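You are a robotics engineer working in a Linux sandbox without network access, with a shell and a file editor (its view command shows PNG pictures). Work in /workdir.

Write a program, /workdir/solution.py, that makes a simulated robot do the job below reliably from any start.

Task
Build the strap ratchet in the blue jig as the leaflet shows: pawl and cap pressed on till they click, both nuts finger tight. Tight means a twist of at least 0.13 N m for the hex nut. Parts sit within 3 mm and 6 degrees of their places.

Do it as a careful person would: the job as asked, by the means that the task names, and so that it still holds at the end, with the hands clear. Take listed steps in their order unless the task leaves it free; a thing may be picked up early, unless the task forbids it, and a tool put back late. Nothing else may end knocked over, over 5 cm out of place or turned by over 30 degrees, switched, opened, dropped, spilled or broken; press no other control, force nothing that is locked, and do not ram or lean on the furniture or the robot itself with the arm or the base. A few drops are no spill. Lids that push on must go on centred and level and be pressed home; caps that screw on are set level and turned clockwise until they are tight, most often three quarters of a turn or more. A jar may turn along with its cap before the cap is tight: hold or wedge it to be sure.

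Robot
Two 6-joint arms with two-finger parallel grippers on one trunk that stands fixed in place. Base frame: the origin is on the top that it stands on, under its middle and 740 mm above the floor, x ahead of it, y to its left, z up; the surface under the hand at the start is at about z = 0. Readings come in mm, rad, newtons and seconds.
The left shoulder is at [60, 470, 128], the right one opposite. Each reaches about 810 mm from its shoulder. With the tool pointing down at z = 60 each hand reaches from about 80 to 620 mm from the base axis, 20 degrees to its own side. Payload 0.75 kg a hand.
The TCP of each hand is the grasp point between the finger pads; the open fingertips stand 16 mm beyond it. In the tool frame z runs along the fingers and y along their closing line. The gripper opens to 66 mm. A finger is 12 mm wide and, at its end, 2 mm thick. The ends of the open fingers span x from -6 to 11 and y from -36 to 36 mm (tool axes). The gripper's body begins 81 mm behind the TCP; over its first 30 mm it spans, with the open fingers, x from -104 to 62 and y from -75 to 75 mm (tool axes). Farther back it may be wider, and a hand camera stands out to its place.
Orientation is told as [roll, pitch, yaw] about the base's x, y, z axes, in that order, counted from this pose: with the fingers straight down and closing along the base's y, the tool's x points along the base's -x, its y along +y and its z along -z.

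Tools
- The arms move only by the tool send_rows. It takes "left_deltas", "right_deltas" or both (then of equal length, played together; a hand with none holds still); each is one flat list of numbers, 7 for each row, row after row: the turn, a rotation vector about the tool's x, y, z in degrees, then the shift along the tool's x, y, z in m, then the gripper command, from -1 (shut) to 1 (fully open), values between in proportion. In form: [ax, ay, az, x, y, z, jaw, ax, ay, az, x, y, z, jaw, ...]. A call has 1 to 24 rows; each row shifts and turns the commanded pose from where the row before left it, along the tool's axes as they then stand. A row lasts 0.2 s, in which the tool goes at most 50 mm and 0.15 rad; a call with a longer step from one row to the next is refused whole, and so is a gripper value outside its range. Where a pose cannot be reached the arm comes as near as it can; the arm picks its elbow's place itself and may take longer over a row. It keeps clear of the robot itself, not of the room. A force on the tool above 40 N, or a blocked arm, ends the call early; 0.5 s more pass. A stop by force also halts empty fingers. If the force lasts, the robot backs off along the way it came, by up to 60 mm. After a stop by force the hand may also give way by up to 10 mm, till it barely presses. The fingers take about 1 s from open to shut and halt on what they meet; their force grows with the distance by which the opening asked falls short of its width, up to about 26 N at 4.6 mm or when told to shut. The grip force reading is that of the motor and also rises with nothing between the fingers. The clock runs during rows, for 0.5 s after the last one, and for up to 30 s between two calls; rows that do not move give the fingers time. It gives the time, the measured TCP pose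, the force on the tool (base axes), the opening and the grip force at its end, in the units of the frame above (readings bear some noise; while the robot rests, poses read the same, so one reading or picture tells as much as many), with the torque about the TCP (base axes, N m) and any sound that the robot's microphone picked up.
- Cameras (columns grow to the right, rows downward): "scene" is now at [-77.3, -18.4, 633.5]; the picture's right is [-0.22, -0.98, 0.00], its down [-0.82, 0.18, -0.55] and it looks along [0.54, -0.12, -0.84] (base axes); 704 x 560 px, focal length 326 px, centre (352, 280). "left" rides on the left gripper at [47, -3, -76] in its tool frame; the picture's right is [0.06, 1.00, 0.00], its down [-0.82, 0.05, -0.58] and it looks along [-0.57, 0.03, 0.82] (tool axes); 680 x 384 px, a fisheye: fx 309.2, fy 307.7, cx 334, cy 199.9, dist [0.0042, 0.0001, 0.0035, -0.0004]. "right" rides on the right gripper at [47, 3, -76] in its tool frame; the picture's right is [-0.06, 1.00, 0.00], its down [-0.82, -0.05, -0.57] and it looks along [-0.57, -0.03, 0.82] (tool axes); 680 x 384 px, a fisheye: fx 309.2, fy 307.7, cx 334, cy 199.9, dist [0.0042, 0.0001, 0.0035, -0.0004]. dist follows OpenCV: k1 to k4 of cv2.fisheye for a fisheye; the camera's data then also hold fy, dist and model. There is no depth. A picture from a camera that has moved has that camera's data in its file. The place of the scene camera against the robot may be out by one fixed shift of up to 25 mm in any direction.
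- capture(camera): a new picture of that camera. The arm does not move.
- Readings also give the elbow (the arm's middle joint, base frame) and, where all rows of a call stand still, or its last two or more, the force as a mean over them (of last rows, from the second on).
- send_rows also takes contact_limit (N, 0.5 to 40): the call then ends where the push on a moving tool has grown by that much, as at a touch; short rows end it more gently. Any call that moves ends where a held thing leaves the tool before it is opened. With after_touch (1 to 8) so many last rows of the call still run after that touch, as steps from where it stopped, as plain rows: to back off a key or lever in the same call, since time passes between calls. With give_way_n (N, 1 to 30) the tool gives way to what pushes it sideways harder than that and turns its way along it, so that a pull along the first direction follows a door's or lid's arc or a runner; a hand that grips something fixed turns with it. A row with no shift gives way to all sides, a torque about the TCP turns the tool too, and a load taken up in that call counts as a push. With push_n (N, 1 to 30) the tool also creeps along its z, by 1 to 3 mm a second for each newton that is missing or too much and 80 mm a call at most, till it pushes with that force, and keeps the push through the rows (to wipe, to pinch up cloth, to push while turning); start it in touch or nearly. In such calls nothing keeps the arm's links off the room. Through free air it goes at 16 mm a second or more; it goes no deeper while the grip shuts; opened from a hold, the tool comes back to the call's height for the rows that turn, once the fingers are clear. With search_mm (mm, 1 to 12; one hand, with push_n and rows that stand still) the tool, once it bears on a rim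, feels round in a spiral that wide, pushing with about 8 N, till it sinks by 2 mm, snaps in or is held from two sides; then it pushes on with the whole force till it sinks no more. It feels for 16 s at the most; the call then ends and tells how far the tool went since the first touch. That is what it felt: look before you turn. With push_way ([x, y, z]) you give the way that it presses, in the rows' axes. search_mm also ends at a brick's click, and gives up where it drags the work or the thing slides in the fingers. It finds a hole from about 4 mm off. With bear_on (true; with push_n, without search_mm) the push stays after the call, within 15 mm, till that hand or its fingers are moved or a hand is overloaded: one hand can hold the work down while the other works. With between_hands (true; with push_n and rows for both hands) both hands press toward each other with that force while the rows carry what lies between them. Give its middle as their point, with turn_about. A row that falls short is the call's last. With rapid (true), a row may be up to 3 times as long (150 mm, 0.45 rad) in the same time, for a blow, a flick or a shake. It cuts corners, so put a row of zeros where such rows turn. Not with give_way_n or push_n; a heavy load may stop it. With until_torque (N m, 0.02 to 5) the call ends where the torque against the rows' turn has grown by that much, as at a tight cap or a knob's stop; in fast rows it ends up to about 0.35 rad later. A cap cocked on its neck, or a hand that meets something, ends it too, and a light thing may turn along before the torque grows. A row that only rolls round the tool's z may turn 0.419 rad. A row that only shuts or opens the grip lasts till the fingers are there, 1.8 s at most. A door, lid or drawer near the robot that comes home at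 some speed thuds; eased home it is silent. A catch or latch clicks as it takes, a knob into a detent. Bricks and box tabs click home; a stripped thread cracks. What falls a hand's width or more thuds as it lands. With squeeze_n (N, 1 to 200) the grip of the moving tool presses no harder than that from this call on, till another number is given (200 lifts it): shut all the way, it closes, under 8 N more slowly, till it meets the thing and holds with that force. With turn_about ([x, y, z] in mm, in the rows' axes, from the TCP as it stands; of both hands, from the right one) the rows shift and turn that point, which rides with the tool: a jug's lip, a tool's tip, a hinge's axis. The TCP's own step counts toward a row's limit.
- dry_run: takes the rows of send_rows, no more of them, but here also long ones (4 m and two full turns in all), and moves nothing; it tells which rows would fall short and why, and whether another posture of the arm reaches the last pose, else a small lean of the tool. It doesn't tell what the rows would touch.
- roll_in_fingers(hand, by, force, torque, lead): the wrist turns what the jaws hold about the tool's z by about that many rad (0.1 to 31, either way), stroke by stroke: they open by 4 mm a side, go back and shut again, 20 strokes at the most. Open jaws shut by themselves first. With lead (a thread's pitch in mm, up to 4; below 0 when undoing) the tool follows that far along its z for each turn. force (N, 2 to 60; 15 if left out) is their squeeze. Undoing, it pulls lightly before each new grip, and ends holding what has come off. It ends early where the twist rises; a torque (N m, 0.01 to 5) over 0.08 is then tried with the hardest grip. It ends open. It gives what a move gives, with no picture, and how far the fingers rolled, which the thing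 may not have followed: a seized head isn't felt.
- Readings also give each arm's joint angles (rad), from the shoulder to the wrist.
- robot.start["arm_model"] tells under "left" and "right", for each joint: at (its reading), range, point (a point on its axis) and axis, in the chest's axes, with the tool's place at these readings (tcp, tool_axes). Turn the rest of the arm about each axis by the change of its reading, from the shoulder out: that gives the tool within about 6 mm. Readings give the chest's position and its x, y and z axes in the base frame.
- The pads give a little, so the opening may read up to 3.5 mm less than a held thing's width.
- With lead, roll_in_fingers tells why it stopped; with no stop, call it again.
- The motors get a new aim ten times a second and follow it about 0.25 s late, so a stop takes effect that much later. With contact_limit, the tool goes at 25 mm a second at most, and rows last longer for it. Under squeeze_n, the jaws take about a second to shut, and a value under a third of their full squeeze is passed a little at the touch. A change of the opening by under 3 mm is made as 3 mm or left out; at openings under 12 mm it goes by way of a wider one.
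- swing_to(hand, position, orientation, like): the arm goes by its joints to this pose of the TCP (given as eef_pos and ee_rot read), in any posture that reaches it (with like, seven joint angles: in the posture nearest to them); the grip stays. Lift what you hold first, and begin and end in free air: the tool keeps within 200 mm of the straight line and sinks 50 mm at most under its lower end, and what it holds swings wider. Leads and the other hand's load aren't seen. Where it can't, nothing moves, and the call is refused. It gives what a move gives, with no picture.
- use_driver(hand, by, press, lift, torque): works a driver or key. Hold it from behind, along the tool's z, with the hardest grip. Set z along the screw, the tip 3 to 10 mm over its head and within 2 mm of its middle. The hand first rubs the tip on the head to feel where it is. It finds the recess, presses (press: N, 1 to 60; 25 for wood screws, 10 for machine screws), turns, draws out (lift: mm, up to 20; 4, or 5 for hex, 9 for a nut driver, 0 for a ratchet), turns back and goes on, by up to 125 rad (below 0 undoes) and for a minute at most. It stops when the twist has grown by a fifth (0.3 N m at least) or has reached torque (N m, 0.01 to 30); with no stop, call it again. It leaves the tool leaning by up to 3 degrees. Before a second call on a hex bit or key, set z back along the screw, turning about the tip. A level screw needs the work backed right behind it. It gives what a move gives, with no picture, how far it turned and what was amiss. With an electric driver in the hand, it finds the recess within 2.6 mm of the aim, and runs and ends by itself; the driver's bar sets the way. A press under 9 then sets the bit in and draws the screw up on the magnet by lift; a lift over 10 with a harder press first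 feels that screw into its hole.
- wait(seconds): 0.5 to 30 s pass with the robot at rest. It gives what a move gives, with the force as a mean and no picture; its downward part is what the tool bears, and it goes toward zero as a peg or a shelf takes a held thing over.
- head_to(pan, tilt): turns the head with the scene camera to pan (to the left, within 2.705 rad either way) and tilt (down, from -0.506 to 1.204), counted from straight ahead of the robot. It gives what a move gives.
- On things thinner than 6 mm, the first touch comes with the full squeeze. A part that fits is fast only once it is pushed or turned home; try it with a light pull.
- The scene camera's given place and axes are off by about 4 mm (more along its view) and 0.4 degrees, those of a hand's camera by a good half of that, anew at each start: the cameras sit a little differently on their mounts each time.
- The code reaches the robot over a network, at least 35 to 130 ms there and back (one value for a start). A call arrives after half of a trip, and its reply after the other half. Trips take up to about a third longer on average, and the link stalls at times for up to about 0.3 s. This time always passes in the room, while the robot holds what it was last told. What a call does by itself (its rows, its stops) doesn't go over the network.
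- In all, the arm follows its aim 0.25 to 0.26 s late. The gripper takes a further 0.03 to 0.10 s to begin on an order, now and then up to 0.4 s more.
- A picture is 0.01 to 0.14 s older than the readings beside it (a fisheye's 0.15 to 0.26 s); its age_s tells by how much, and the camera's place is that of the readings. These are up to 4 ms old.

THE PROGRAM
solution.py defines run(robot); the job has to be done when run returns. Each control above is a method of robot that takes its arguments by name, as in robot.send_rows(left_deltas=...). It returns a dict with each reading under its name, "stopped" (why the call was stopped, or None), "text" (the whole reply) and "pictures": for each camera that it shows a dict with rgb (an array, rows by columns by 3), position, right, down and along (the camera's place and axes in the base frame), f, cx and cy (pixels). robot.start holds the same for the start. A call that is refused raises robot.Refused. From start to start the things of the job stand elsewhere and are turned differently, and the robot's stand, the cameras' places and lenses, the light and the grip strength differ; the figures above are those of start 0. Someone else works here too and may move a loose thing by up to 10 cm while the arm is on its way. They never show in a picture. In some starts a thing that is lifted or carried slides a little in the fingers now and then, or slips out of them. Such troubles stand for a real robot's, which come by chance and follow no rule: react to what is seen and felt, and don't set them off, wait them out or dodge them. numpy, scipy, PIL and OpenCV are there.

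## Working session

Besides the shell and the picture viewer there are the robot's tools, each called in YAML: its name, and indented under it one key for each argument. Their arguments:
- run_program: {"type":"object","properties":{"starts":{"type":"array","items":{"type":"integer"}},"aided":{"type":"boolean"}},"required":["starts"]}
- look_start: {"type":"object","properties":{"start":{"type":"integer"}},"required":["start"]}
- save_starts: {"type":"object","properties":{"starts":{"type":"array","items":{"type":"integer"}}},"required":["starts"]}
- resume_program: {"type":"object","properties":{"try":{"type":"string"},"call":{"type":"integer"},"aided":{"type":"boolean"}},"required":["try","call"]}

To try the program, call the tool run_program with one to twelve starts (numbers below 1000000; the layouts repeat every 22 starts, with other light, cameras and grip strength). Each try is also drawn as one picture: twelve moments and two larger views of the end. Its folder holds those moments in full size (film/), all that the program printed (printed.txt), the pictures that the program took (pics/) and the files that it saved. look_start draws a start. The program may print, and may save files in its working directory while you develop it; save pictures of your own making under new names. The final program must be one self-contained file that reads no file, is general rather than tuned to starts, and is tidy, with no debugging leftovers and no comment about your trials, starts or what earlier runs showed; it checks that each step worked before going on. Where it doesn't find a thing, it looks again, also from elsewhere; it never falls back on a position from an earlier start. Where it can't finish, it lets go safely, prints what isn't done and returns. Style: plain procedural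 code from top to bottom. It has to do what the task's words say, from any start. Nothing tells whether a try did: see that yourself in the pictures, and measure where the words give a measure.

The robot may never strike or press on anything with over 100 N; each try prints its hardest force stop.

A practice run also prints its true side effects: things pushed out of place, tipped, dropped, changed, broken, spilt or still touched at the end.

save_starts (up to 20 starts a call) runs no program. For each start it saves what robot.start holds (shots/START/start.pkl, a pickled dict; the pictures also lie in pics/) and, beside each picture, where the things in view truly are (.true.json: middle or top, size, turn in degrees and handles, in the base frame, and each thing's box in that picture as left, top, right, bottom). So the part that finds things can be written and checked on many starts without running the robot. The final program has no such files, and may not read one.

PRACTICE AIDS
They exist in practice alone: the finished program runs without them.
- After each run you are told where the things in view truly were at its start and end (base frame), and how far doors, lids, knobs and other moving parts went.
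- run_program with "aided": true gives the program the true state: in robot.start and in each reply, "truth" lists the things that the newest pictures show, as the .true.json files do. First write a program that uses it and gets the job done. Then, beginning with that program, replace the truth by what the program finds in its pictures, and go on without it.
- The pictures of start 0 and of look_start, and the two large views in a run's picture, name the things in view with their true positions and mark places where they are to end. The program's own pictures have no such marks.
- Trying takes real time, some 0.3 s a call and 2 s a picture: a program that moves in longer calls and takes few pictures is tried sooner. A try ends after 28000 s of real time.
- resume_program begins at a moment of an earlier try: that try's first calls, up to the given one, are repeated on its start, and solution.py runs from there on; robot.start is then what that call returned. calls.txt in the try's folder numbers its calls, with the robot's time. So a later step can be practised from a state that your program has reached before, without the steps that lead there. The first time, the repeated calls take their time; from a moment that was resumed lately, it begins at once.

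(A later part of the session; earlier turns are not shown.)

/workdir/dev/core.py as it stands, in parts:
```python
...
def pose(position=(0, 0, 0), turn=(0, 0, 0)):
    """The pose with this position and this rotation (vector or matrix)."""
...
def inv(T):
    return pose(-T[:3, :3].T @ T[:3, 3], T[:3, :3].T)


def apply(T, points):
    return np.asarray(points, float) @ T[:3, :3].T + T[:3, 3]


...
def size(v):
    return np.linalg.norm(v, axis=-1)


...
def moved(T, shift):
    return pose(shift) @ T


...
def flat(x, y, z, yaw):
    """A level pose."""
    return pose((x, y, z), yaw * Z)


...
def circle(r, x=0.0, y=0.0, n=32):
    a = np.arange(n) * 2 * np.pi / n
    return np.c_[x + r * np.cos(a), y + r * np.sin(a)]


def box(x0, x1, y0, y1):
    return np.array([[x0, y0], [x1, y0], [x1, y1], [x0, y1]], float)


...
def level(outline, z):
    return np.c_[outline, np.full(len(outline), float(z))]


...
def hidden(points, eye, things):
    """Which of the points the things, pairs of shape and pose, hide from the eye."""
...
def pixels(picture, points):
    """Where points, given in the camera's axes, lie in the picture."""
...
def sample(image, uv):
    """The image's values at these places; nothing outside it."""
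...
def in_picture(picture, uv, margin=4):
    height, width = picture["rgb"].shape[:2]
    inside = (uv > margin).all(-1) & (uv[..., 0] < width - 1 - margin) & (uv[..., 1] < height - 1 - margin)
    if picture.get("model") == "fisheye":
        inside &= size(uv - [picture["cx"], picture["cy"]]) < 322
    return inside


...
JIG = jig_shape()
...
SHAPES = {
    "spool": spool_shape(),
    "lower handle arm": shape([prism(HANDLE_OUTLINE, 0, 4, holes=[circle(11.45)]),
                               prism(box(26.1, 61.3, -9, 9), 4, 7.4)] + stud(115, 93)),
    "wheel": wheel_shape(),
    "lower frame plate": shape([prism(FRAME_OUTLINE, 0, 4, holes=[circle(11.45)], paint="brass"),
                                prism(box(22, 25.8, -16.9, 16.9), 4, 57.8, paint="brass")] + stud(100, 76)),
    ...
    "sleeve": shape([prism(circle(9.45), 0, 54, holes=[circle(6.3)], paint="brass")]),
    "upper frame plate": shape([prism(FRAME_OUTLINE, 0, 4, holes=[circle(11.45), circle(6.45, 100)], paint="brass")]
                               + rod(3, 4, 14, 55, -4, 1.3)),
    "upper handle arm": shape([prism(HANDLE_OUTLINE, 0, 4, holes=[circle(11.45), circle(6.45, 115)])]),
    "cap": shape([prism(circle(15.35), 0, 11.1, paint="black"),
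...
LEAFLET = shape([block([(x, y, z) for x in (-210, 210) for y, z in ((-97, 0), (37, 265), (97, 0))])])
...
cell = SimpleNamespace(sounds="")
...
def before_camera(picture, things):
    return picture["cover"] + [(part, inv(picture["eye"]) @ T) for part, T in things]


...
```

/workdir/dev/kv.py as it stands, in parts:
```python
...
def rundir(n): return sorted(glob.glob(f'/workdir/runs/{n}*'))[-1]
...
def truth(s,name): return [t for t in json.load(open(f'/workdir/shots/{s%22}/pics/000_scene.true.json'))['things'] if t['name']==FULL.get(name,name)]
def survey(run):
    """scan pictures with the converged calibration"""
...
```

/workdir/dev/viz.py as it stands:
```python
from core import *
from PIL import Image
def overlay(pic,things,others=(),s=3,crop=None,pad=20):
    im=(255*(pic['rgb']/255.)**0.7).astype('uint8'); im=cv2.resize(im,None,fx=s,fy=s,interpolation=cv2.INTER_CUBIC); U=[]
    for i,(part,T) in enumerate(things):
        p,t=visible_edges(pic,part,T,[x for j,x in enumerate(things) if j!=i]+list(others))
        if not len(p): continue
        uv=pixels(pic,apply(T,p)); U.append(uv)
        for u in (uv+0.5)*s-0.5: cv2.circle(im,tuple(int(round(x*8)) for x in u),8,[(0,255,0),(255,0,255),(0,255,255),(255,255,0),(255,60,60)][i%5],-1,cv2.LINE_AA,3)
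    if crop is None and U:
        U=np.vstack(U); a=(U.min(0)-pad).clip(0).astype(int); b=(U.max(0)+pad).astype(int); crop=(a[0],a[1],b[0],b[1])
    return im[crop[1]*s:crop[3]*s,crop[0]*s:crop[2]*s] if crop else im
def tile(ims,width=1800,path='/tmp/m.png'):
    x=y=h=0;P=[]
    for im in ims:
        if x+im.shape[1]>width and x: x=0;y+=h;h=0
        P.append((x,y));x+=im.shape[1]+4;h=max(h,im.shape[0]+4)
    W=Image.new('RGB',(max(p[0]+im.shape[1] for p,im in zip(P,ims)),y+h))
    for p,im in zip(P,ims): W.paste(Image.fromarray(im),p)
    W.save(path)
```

View /tmp/m.png

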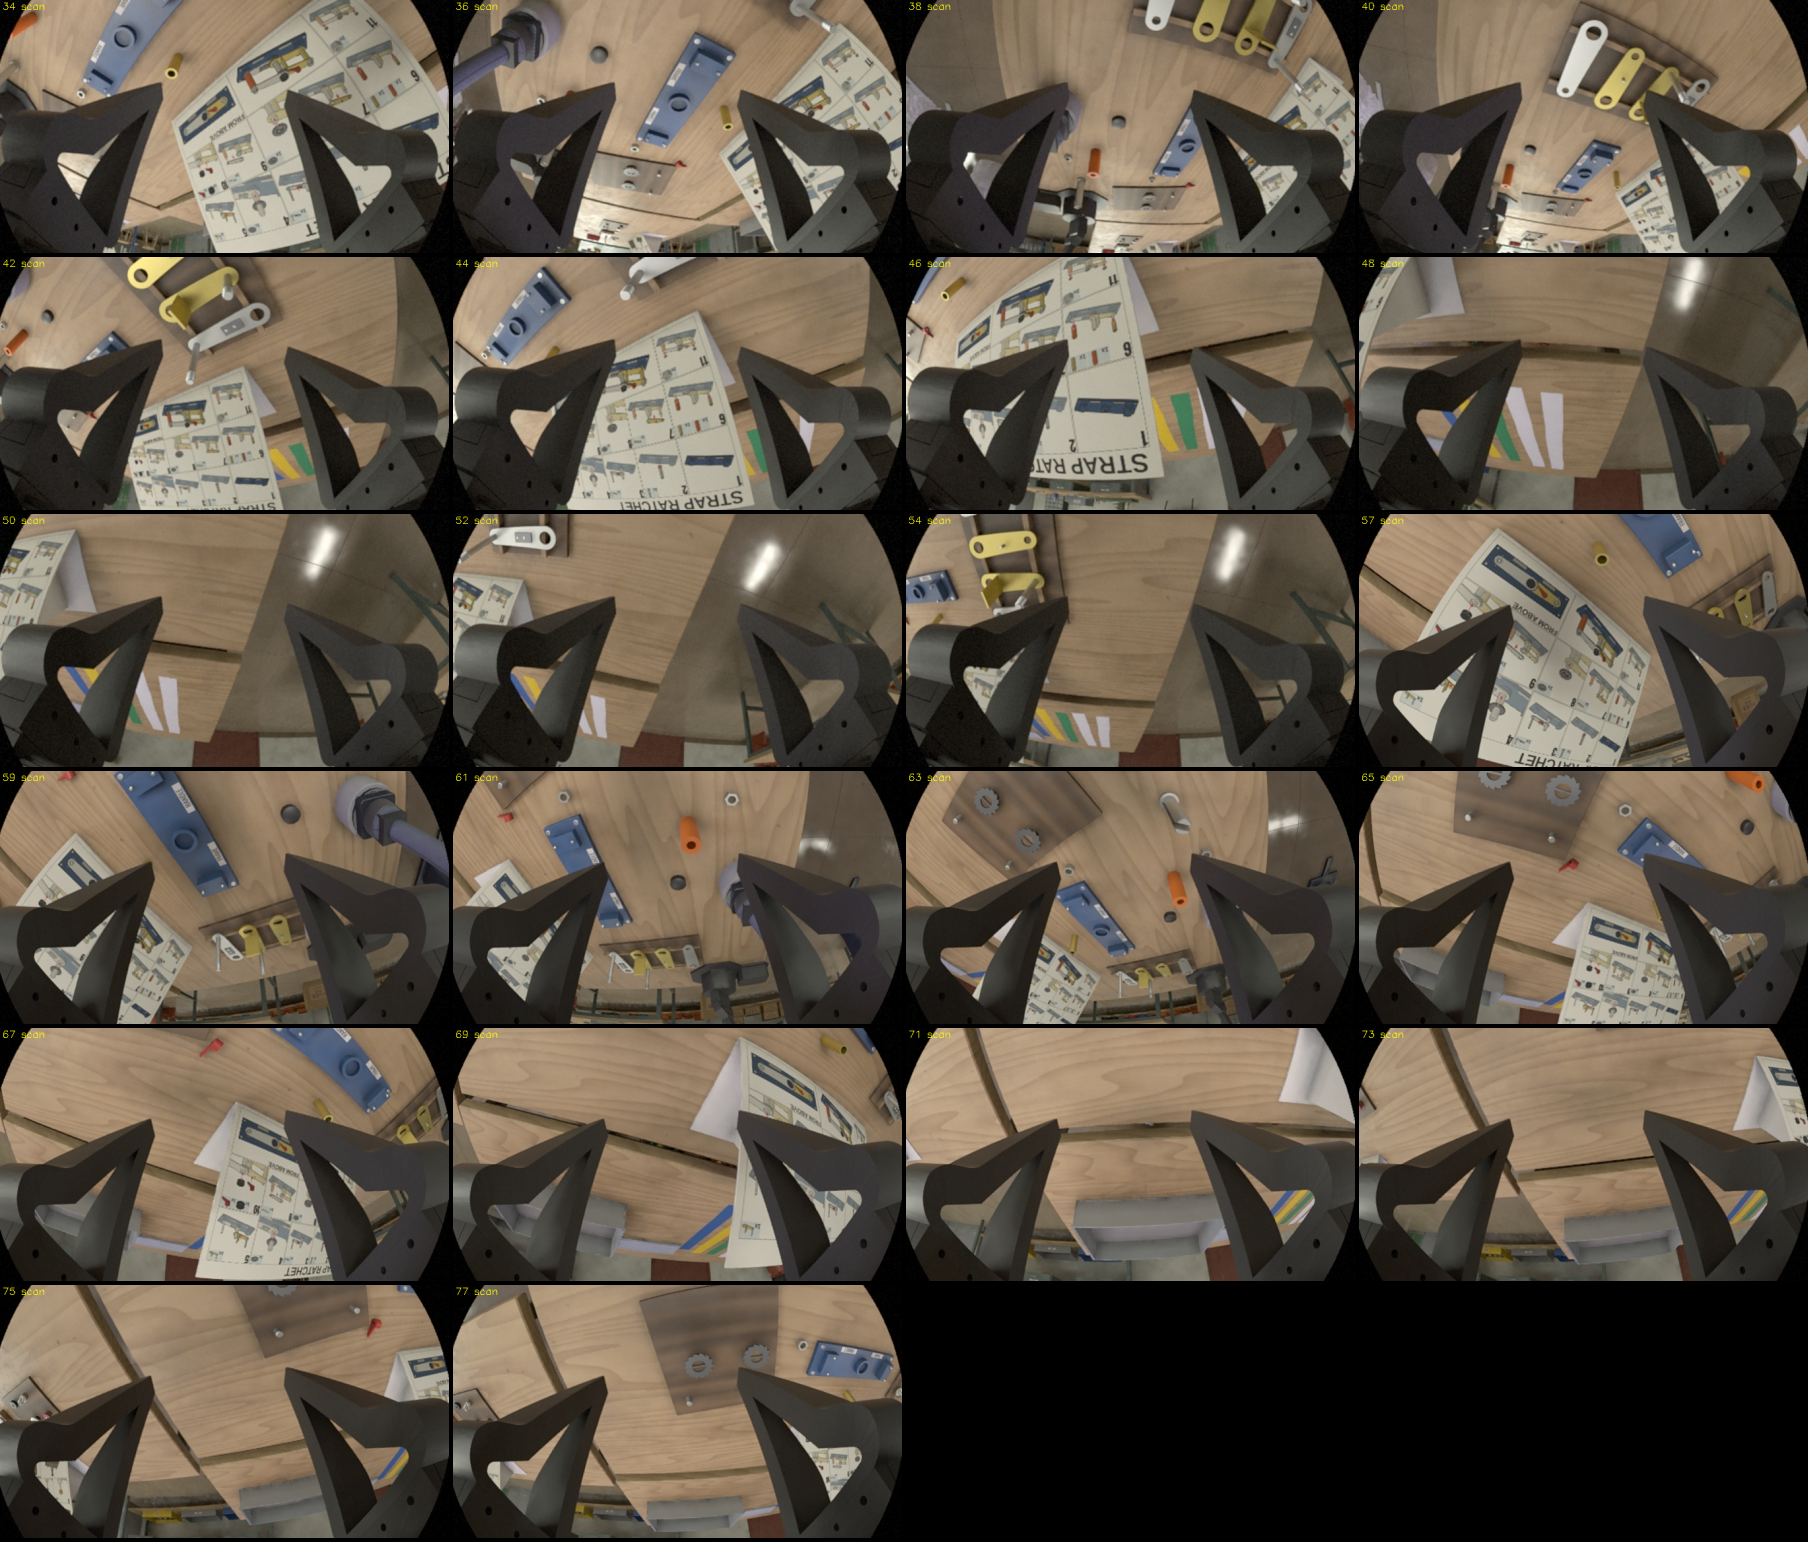

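```bash
cd /workdir/dev && cat > v2.py <<'E'
from kv import *
im=np.full((900,1400,3),255,np.uint8)
f=lambda p:(int(700-p[1]),int(800-p[0]))
col={'spool':(0,0,255),'sleeve':(200,180,0),'grip':(255,120,0),'pawl':(255,0,0),'cap':(0,0,0),'nut':(0,180,0),'wheel':(150,150,150),'lower handle arm':(0,200,200),'upper handle arm':(200,0,200),'lower frame plate':(120,120,0),'upper frame plate':(120,120,0)}
for s in range(22):
    for n,c in col.items():
        for t in truth(s,n):
            cv2.circle(im,f(t['centre']),5,c,-1); cv2.putText(im,str(s),tuple(np.array(f(t['centre']))+[6,4]),0,0.35,c,1)
    t=truth(s,'leaflet')[0]; T=flat(*t['centre'][:2],0,np.radians(t['yaw']))
    cv2.polylines(im,[np.array([f(p) for p in apply(T,level(box(-210,210,-97,97),0))])],True,(220,220,220))
for y in (470,-470):
    cv2.circle(im,f((60,y)),108,(0,0,0),1); cv2.circle(im,f((60,y)),600,(200,200,255),1)
cv2.circle(im,f((0,0)),50,(0,0,0),1)
for x in range(0,800,100): cv2.putText(im,str(x),f((x,690)),0,0.4,(0,0,0))
for y in range(-600,700,100): cv2.putText(im,str(y),f((-80,y)),0,0.4,(0,0,0))
cv2.imwrite('/tmp/m.png',im[...,::-1])
E
python3 v2.py
```

```text
Traceback (most recent call last):
  File "/workdir/dev/v2.py", line 9, in <module>
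    t=truth(s,'leaflet')[0]; T=flat(*t['centre'][:2],0,np.radians(t['yaw']))
      ~~~~~~~~~~~~~~~~~~^^^
IndexError: list index out of range
```

View /tmp/m.png

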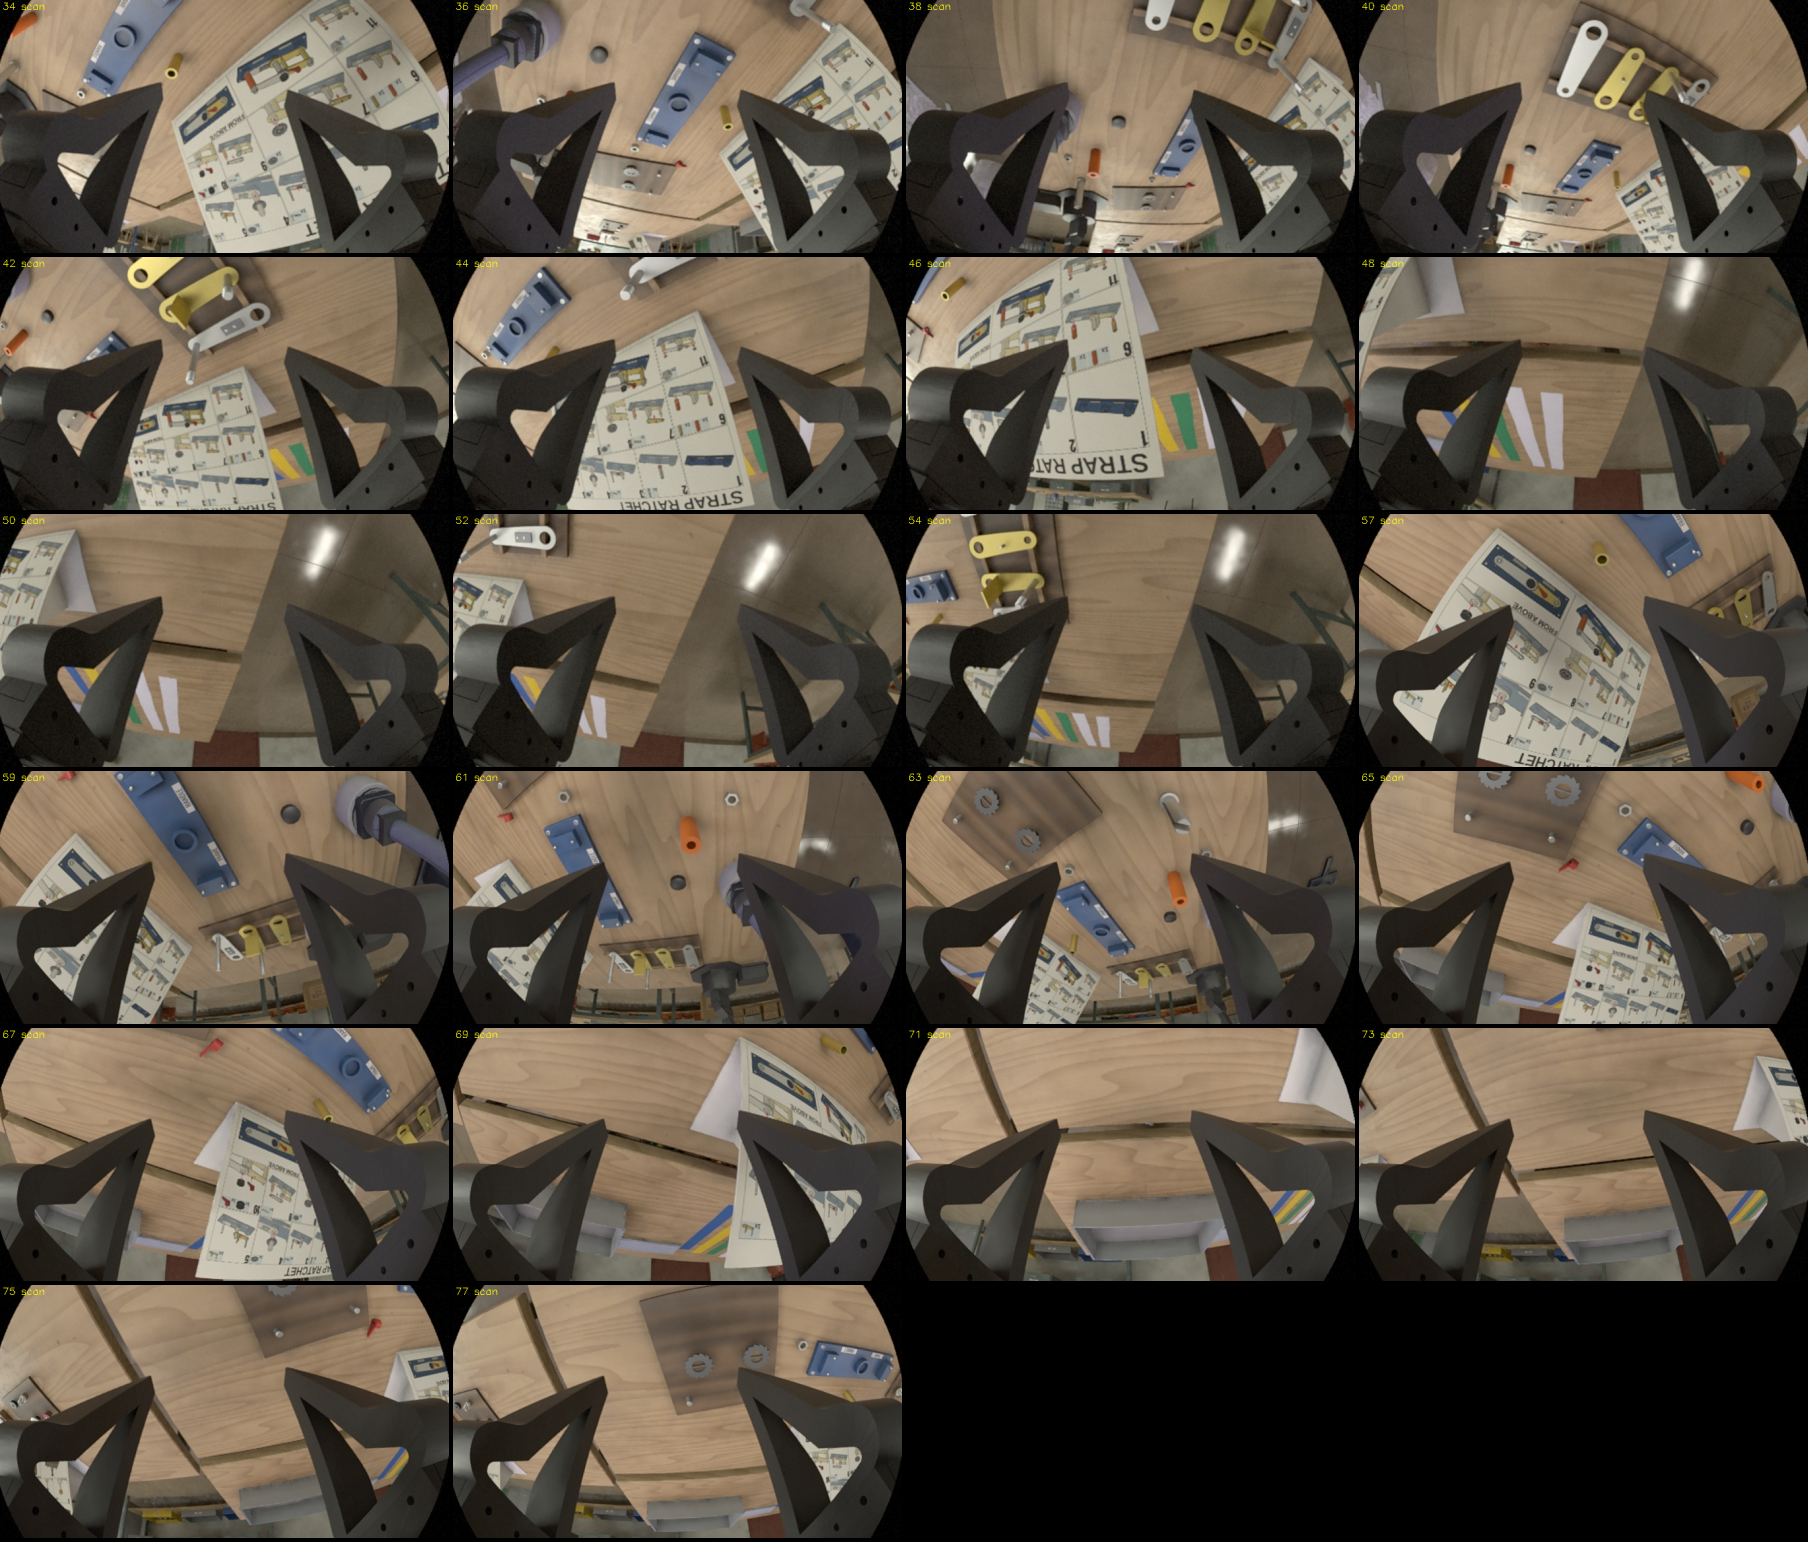

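```bash
cd /workdir/dev && sed -i "s/    t=truth(s,'leaflet')\[0\];/    if not truth(s,'leaflet'): continue\n    t=truth(s,'leaflet')[0];/" v2.py && python3 v2.py && echo ok
```

```text
ok
```

View /tmp/m.png

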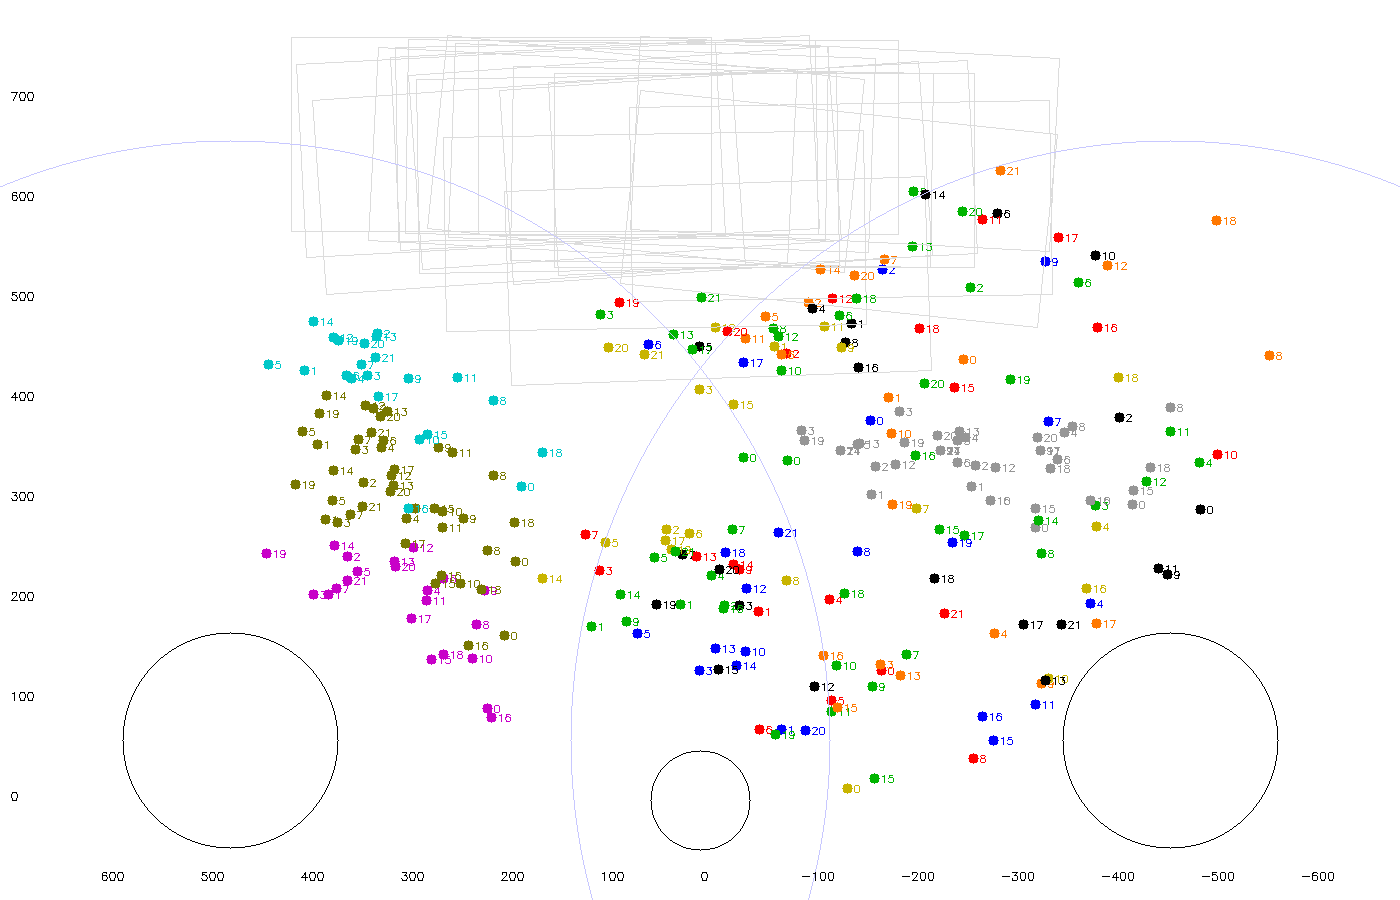

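```bash
cd /workdir/dev && cat > det1.py <<'E'
from kv import *
import time as tm
# name: height of rings, radii, supports, yaws
RINGS = {"spool": (9.8, (15,)), "lower handle arm": (4, (11.45, 20.1)), "wheel": (4, (11.4, 23)),
         "lower frame plate": (4, (11.45, 21)), "grip": (70, (6.2, 13.9)), "sleeve": (54, (6.3, 9.45)),
         "upper frame plate": (4, (11.45, 21)), "upper handle arm": (4, (11.45, 20.1)), "cap": (11, (15.35,)),
         "pawl": (12.9, (3.1, 8.9)), "nut": (12, (6, 10.2))}
SUP={n:(21,) if ('arm' in n or 'plate' in n or n=='wheel') else (4,) for n in RINGS}
YAWS={n:np.arange(48)*np.pi/24 for n in RINGS}
YAWS.update(spool=np.arange(8)*np.pi/8,wheel=np.arange(42)*np.pi/42,grip=[0],sleeve=[0],cap=[0],pawl=np.arange(24)*np.pi/12,nut=np.arange(4)*np.pi/12)
def from_above(picture):
    if "above" not in picture:
        steps=np.arange(-340,340)/300
        rays=np.stack(np.meshgrid(steps,steps,-1.0),-1)[:,:,0]
        uv=pixels(picture,rays@picture["eye"][:3,:3])
        inside=in_picture(picture,uv)&(size(rays)<1.55)
        rows,cols=np.flatnonzero(inside.any(1)),np.flatnonzero(inside.any(0))
        crop=np.s_[rows[0]:rows[-1]+1,cols[0]:cols[-1]+1]
        tones=sample(picture["tones"],uv[crop])
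        gx,gy=(cv2.Sobel(tones,cv2.CV_32F,*o)/8 for o in((1,0),(0,1)))
        field=np.dstack([(gx*gx-gy*gy).sum(2),2*(gx*gy).sum(2)])
        power=size(field)
        c=np.sqrt(power)/(tones[...,0]+0.3)
        field*=(c*c/(c*c+0.03**2)/(power+1e-9)*inside[crop])[...,None]
        picture["above"]=rays[crop],field,tones
    return picture["above"]
def rings(picture,z,radii,count=5):
    rays,field,_=from_above(picture)
    eye=picture["eye"][:3,3]
    radii=np.array(radii)*300/(eye[2]-z); n=int(radii.max())+3
    x,y=np.meshgrid(np.arange(-n,n+1.),np.arange(-n,n+1.)); r=np.hypot(x,y)+1e-6
    band=sum(np.exp(-0.5*((r-k)/0.8)**2)/k for k in radii); band/=band.sum()
    score=sum(cv2.filter2D(np.ascontiguousarray(field[...,i]),-1,(band*k/r**2).astype(np.float32),borderType=cv2.BORDER_CONSTANT) for i,k in enumerate((x*x-y*y,2*x*y)))
    peaks=(score==cv2.dilate(score,np.ones((15,15))))&(score>0.2)
    pts=eye+rays[peaks]*(eye[2]-z); s=score[peaks]
    ok=~hidden(apply(inv(picture["eye"]),pts),np.zeros(3),before_camera(picture,cell.furniture+[(JIG,cell.jig)]))
    o=np.argsort(-s[ok])[:count]
    return pts[ok][o],s[ok][o]
def tpose(t,name):
    yaw = np.radians(t["yaw"]) + np.pi * ("frame" in name) + np.pi / 6 * (name == "nut")
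    c = SHAPES[name]["corners"]; mid = (c.min(0) + c.max(0)) / 2
    return flat(*t["centre"], yaw) @ pose(-mid)
if __name__=='__main__':
  for s in (0,1,4,8,10,15):
    P=survey(f'036_start{s}'); cell.furniture[1]=(LEAFLET,moved(cell.furniture[1][1],(cell.jig-cell.jig_guess)[:3,3]*[1,1,0])); t0=tm.time()
    print('start',s)
    for name,(z,radii) in RINGS.items():
        T=[tpose(t,name) for t in truth(s,name)]; good=[[] for _ in T]; bad=[]
        for p in P:
            pts,sc=rings(p,z+SUP[name][0],radii)
            for k,(q,c) in enumerate(zip(pts,sc)):
                d=[size(q[:2]-U[:2,3]) for U in T]
                if d and min(d)<14: good[np.argmin(d)].append('%.2f/%d'%(c,k))
                else: bad.append(c)
        print(' ',name,[' '.join(sorted(g)[::-1][:6]) for g in good],'bad',len(bad),np.sort(bad)[::-1][:4])
    print(tm.time()-t0)
E
python3 det1.py
```

```text
start 0
  spool ['0.59/0 0.56/1 0.56/0 0.55/0 0.52/0 0.52/0'] bad 162 [0.88 0.68 0.66 0.64]
  lower handle arm ['0.79/0 0.78/0 0.77/0'] bad 147 [0.79 0.79 0.78 0.77]
  wheel ['0.58/0 0.55/1 0.54/0 0.31/1 0.27/1', '0.58/0 0.55/1 0.37/2 0.30/3'] bad 137 [0.79 0.78 0.78 0.75]
  lower frame plate ['0.75/0 0.71/2 0.70/0 0.40/3 0.36/4'] bad 143 [0.8  0.8  0.79 0.79]
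  grip [''] bad 158 [0.74 0.69 0.66 0.64]
  sleeve ['0.89/0'] bad 167 [0.83 0.8  0.79 0.78]
  upper frame plate ['0.80/0 0.80/0 0.79/1 0.36/2 0.35/1'] bad 143 [0.79 0.79 0.78 0.76]
  upper handle arm ['0.79/0'] bad 149 [0.79 0.79 0.78 0.78]
  cap ['0.88/0'] bad 169 [0.69 0.66 0.65 0.65]
  pawl ['0.95/0 0.95/0 0.94/0 0.91/0 0.89/0'] bad 165 [0.8  0.79 0.76 0.72]
  nut ['0.91/0 0.91/0 0.91/0 0.90/0 0.90/0 0.89/1', '0.90/1 0.90/0 0.89/0 0.88/1 0.88/1 0.87/1'] bad 135 [0.87 0.75 0.74 0.69]
11.826801061630249
start 1
  spool ['0.33/2'] bad 164 [0.93 0.92 0.88 0.88]
  lower handle arm [''] bad 126 [0.82 0.8  0.79 0.78]
  wheel ['', ''] bad 123 [0.8  0.79 0.79 0.79]
  lower frame plate ['0.80/0 0.77/1 0.76/2'] bad 121 [0.84 0.8  0.8  0.8 ]
  grip [''] bad 162 [0.88 0.73 0.72 0.72]
  sleeve [''] bad 168 [0.94 0.94 0.92 0.91]
  upper frame plate ['0.37/3'] bad 123 [0.84 0.8  0.8  0.8 ]
  upper handle arm [''] bad 126 [0.82 0.8  0.79 0.78]
  cap ['0.23/4'] bad 164 [0.92 0.91 0.88 0.85]
  pawl [''] bad 170 [0.81 0.79 0.77 0.68]
  nut ['', ''] bad 167 [0.9 0.9 0.9 0.9]
11.568074941635132
start 4
  spool [''] bad 170 [0.92 0.92 0.9  0.9 ]
  lower handle arm ['0.73/2'] bad 133 [0.79 0.79 0.79 0.77]
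  wheel ['0.56/0 0.55/0 0.52/1 0.34/1 0.24/4', '0.57/0 0.56/0 0.55/1 0.53/0'] bad 125 [0.79 0.78 0.77 0.77]
  lower frame plate ['0.49/1 0.48/2'] bad 136 [0.8  0.8  0.79 0.79]
  grip ['0.88/0 0.82/0'] bad 164 [0.72 0.72 0.72 0.71]
  sleeve ['0.91/0 0.88/0'] bad 167 [0.85 0.77 0.76 0.75]
  upper frame plate ['0.79/1 0.79/0'] bad 136 [0.8  0.8  0.79 0.78]
  upper handle arm ['0.79/0'] bad 133 [0.79 0.79 0.77 0.77]
  cap ['0.90/0 0.90/0 0.88/0 0.80/0 0.79/0 0.68/0'] bad 161 [0.92 0.89 0.71 0.69]
  pawl ['0.89/0 0.88/0 0.83/0 0.80/1 0.80/0 0.64/0'] bad 163 [0.83 0.82 0.79 0.71]
  nut ['0.89/0 0.85/0', '0.90/0 0.90/0 0.89/0 0.86/0 0.85/0 0.85/0'] bad 157 [0.85 0.84 0.83 0.8 ]
11.82674503326416
start 8
  spool ['0.58/1 0.57/0 0.56/2 0.54/1 0.47/0 0.46/0'] bad 159 [0.91 0.9  0.9  0.89]
  lower handle arm ['0.81/0 0.79/0 0.77/1 0.42/3'] bad 149 [0.82 0.79 0.78 0.78]
  wheel ['0.61/0 0.60/0 0.57/1 0.56/0 0.43/1', '0.62/0 0.61/0 0.55/1 0.54/1'] bad 141 [0.81 0.8  0.8  0.8 ]
  lower frame plate ['0.82/0 0.80/0 0.76/0 0.33/1 0.32/2'] bad 150 [0.81 0.8  0.8  0.8 ]
  grip [''] bad 168 [0.73 0.73 0.72 0.71]
  sleeve ['0.96/0 0.93/0 0.91/0 0.89/0 0.87/0 0.84/0'] bad 163 [0.85 0.83 0.78 0.78]
  upper frame plate ['0.80/1 0.80/0 0.80/0 0.71/1 0.46/1'] bad 150 [0.82 0.81 0.8  0.79]
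  upper handle arm ['0.79/0 0.68/0'] bad 151 [0.82 0.81 0.79 0.78]
  cap ['0.91/0 0.91/0 0.89/0 0.88/0 0.88/0 0.88/0'] bad 156 [0.78 0.7  0.68 0.67]
  pawl ['0.93/0'] bad 168 [0.82 0.8  0.79 0.75]
  nut ['0.91/0 0.90/1 0.90/0 0.89/0 0.88/0 0.86/0', '0.31/4'] bad 157 [0.9  0.89 0.88 0.86]
11.704763174057007
start 10
  spool ['0.52/0 0.51/1 0.48/0 0.47/0 0.37/3 0.36/4'] bad 163 [0.9  0.87 0.62 0.62]
  lower handle arm ['0.78/1 0.77/1 0.71/0'] bad 145 [0.79 0.78 0.78 0.78]
  wheel ['0.57/1 0.54/0 0.52/1 0.50/1 0.40/0 0.28/1', '0.60/0 0.60/0 0.33/1 0.24/4'] bad 136 [0.79 0.79 0.77 0.77]
  lower frame plate ['0.75/1 0.63/0 0.33/4'] bad 144 [0.8  0.8  0.8  0.79]
  grip ['0.27/2'] bad 162 [0.72 0.7  0.69 0.67]
  sleeve ['0.92/0'] bad 166 [0.86 0.83 0.79 0.78]
  upper frame plate ['0.80/0 0.80/0 0.80/0 0.79/0 0.68/0'] bad 142 [0.79 0.78 0.77 0.75]
  upper handle arm ['0.79/0'] bad 147 [0.78 0.78 0.78 0.78]
  cap ['0.90/0 0.85/0 0.31/2'] bad 164 [0.64 0.64 0.63 0.61]
  pawl ['0.93/0 0.91/0 0.84/0 0.52/3'] bad 163 [0.81 0.75 0.74 0.7 ]
  nut ['0.90/0 0.90/0 0.90/0 0.89/0 0.88/0 0.88/0', '0.90/1 0.88/0 0.84/1 0.84/0'] bad 150 [0.89 0.76 0.74 0.73]
11.573195457458496
start 15
  spool ['0.55/1'] bad 164 [0.93 0.92 0.88 0.88]
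  lower handle arm ['0.80/0 0.77/1 0.75/2'] bad 123 [0.82 0.79 0.78 0.78]
  wheel ['0.58/0 0.56/0 0.55/1', '0.59/0 0.57/1 0.27/3 0.24/3'] bad 116 [0.8  0.79 0.79 0.79]
  lower frame plate ['0.84/0 0.68/0 0.56/3 0.43/2 0.35/4'] bad 119 [0.8 0.8 0.8 0.8]
  grip ['0.88/0'] bad 161 [0.73 0.72 0.72 0.66]
  sleeve ['0.94/0 0.94/0 0.92/0 0.91/0 0.86/0 0.86/0'] bad 156 [0.85 0.82 0.78 0.78]
  upper frame plate ['0.80/1 0.80/0 0.80/0 0.80/0'] bad 120 [0.84 0.8  0.78 0.77]
  upper handle arm ['0.78/0'] bad 125 [0.82 0.8  0.79 0.78]
  cap ['0.92/0 0.91/0 0.88/0 0.85/0 0.83/0 0.72/0'] bad 156 [0.71 0.65 0.64 0.64]
  pawl ['0.56/0 0.54/1 0.42/4 0.40/3 0.39/2 0.33/4'] bad 164 [0.81 0.79 0.77 0.68]
  nut ['0.90/0 0.90/0 0.89/0 0.87/1 0.87/0 0.85/0', '0.90/0'] bad 160 [0.9  0.88 0.85 0.85]
11.252005338668823
```

```bash
cd /workdir/dev && cat ../runs/036_start1/log.txt | cut -c1-220; ls -d ../runs/036_start1*; python3 - <<'E'
from kv import *
print(rundir('036_start1'))
E
```

```text
[4 7s] jig [287.73  89.02   0.    -0.    -0.   -90.54] leaflet [600.    -4.     0.     0.     0.   -90.01]
[6 13s] sight left [0.85 0.84 0.85 0.6  0.5  0.5 ]
[8 18s] sight left [0.81 0.81 0.81]
[10 23s] sight left [0.88]
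[12 28s] sight left [0.87]
[14 31s] sight left [0.85]
[16 35s] sight left [0.87]
[16 35s] left 6 offsets [-0.27  0.41 -0.8   3.15 -1.02 -1.5 ] vs tips [ 0.03  0.15  0.42 -0.12  0.   -0.01] jig [311.1  106.7    3.11   0.     0.   -89.5 ]
[20 47s] sight right [0.74 0.75 0.74]
[22 52s] sight right [0.77 0.78 0.78]
[24 57s] sight right [0.81]
[26 61s] sight right [0.78]
[28 65s] sight right [0.83]
[30 69s] sight right [0.76]
[30 69s] right 12 offsets [-0.31 -0.15  0.1  -0.42  0.97  3.55] vs tips [0.23 0.12 0.17 0.05 0.03 0.01] jig [299.92  98.7    1.97  -0.    -0.   -90.76]
residual [0.26 0.14 0.29 0.13 0.11 0.06]
[32 77s] checkpoint cal
[54 111s] 11
[77 148s] 11
[78 151s] checkpoint scan
[78 151s] end wall 136 cpu 12
../runs/036_start1
../runs/036_start10
../runs/036_start15
/workdir/runs/036_start15
```

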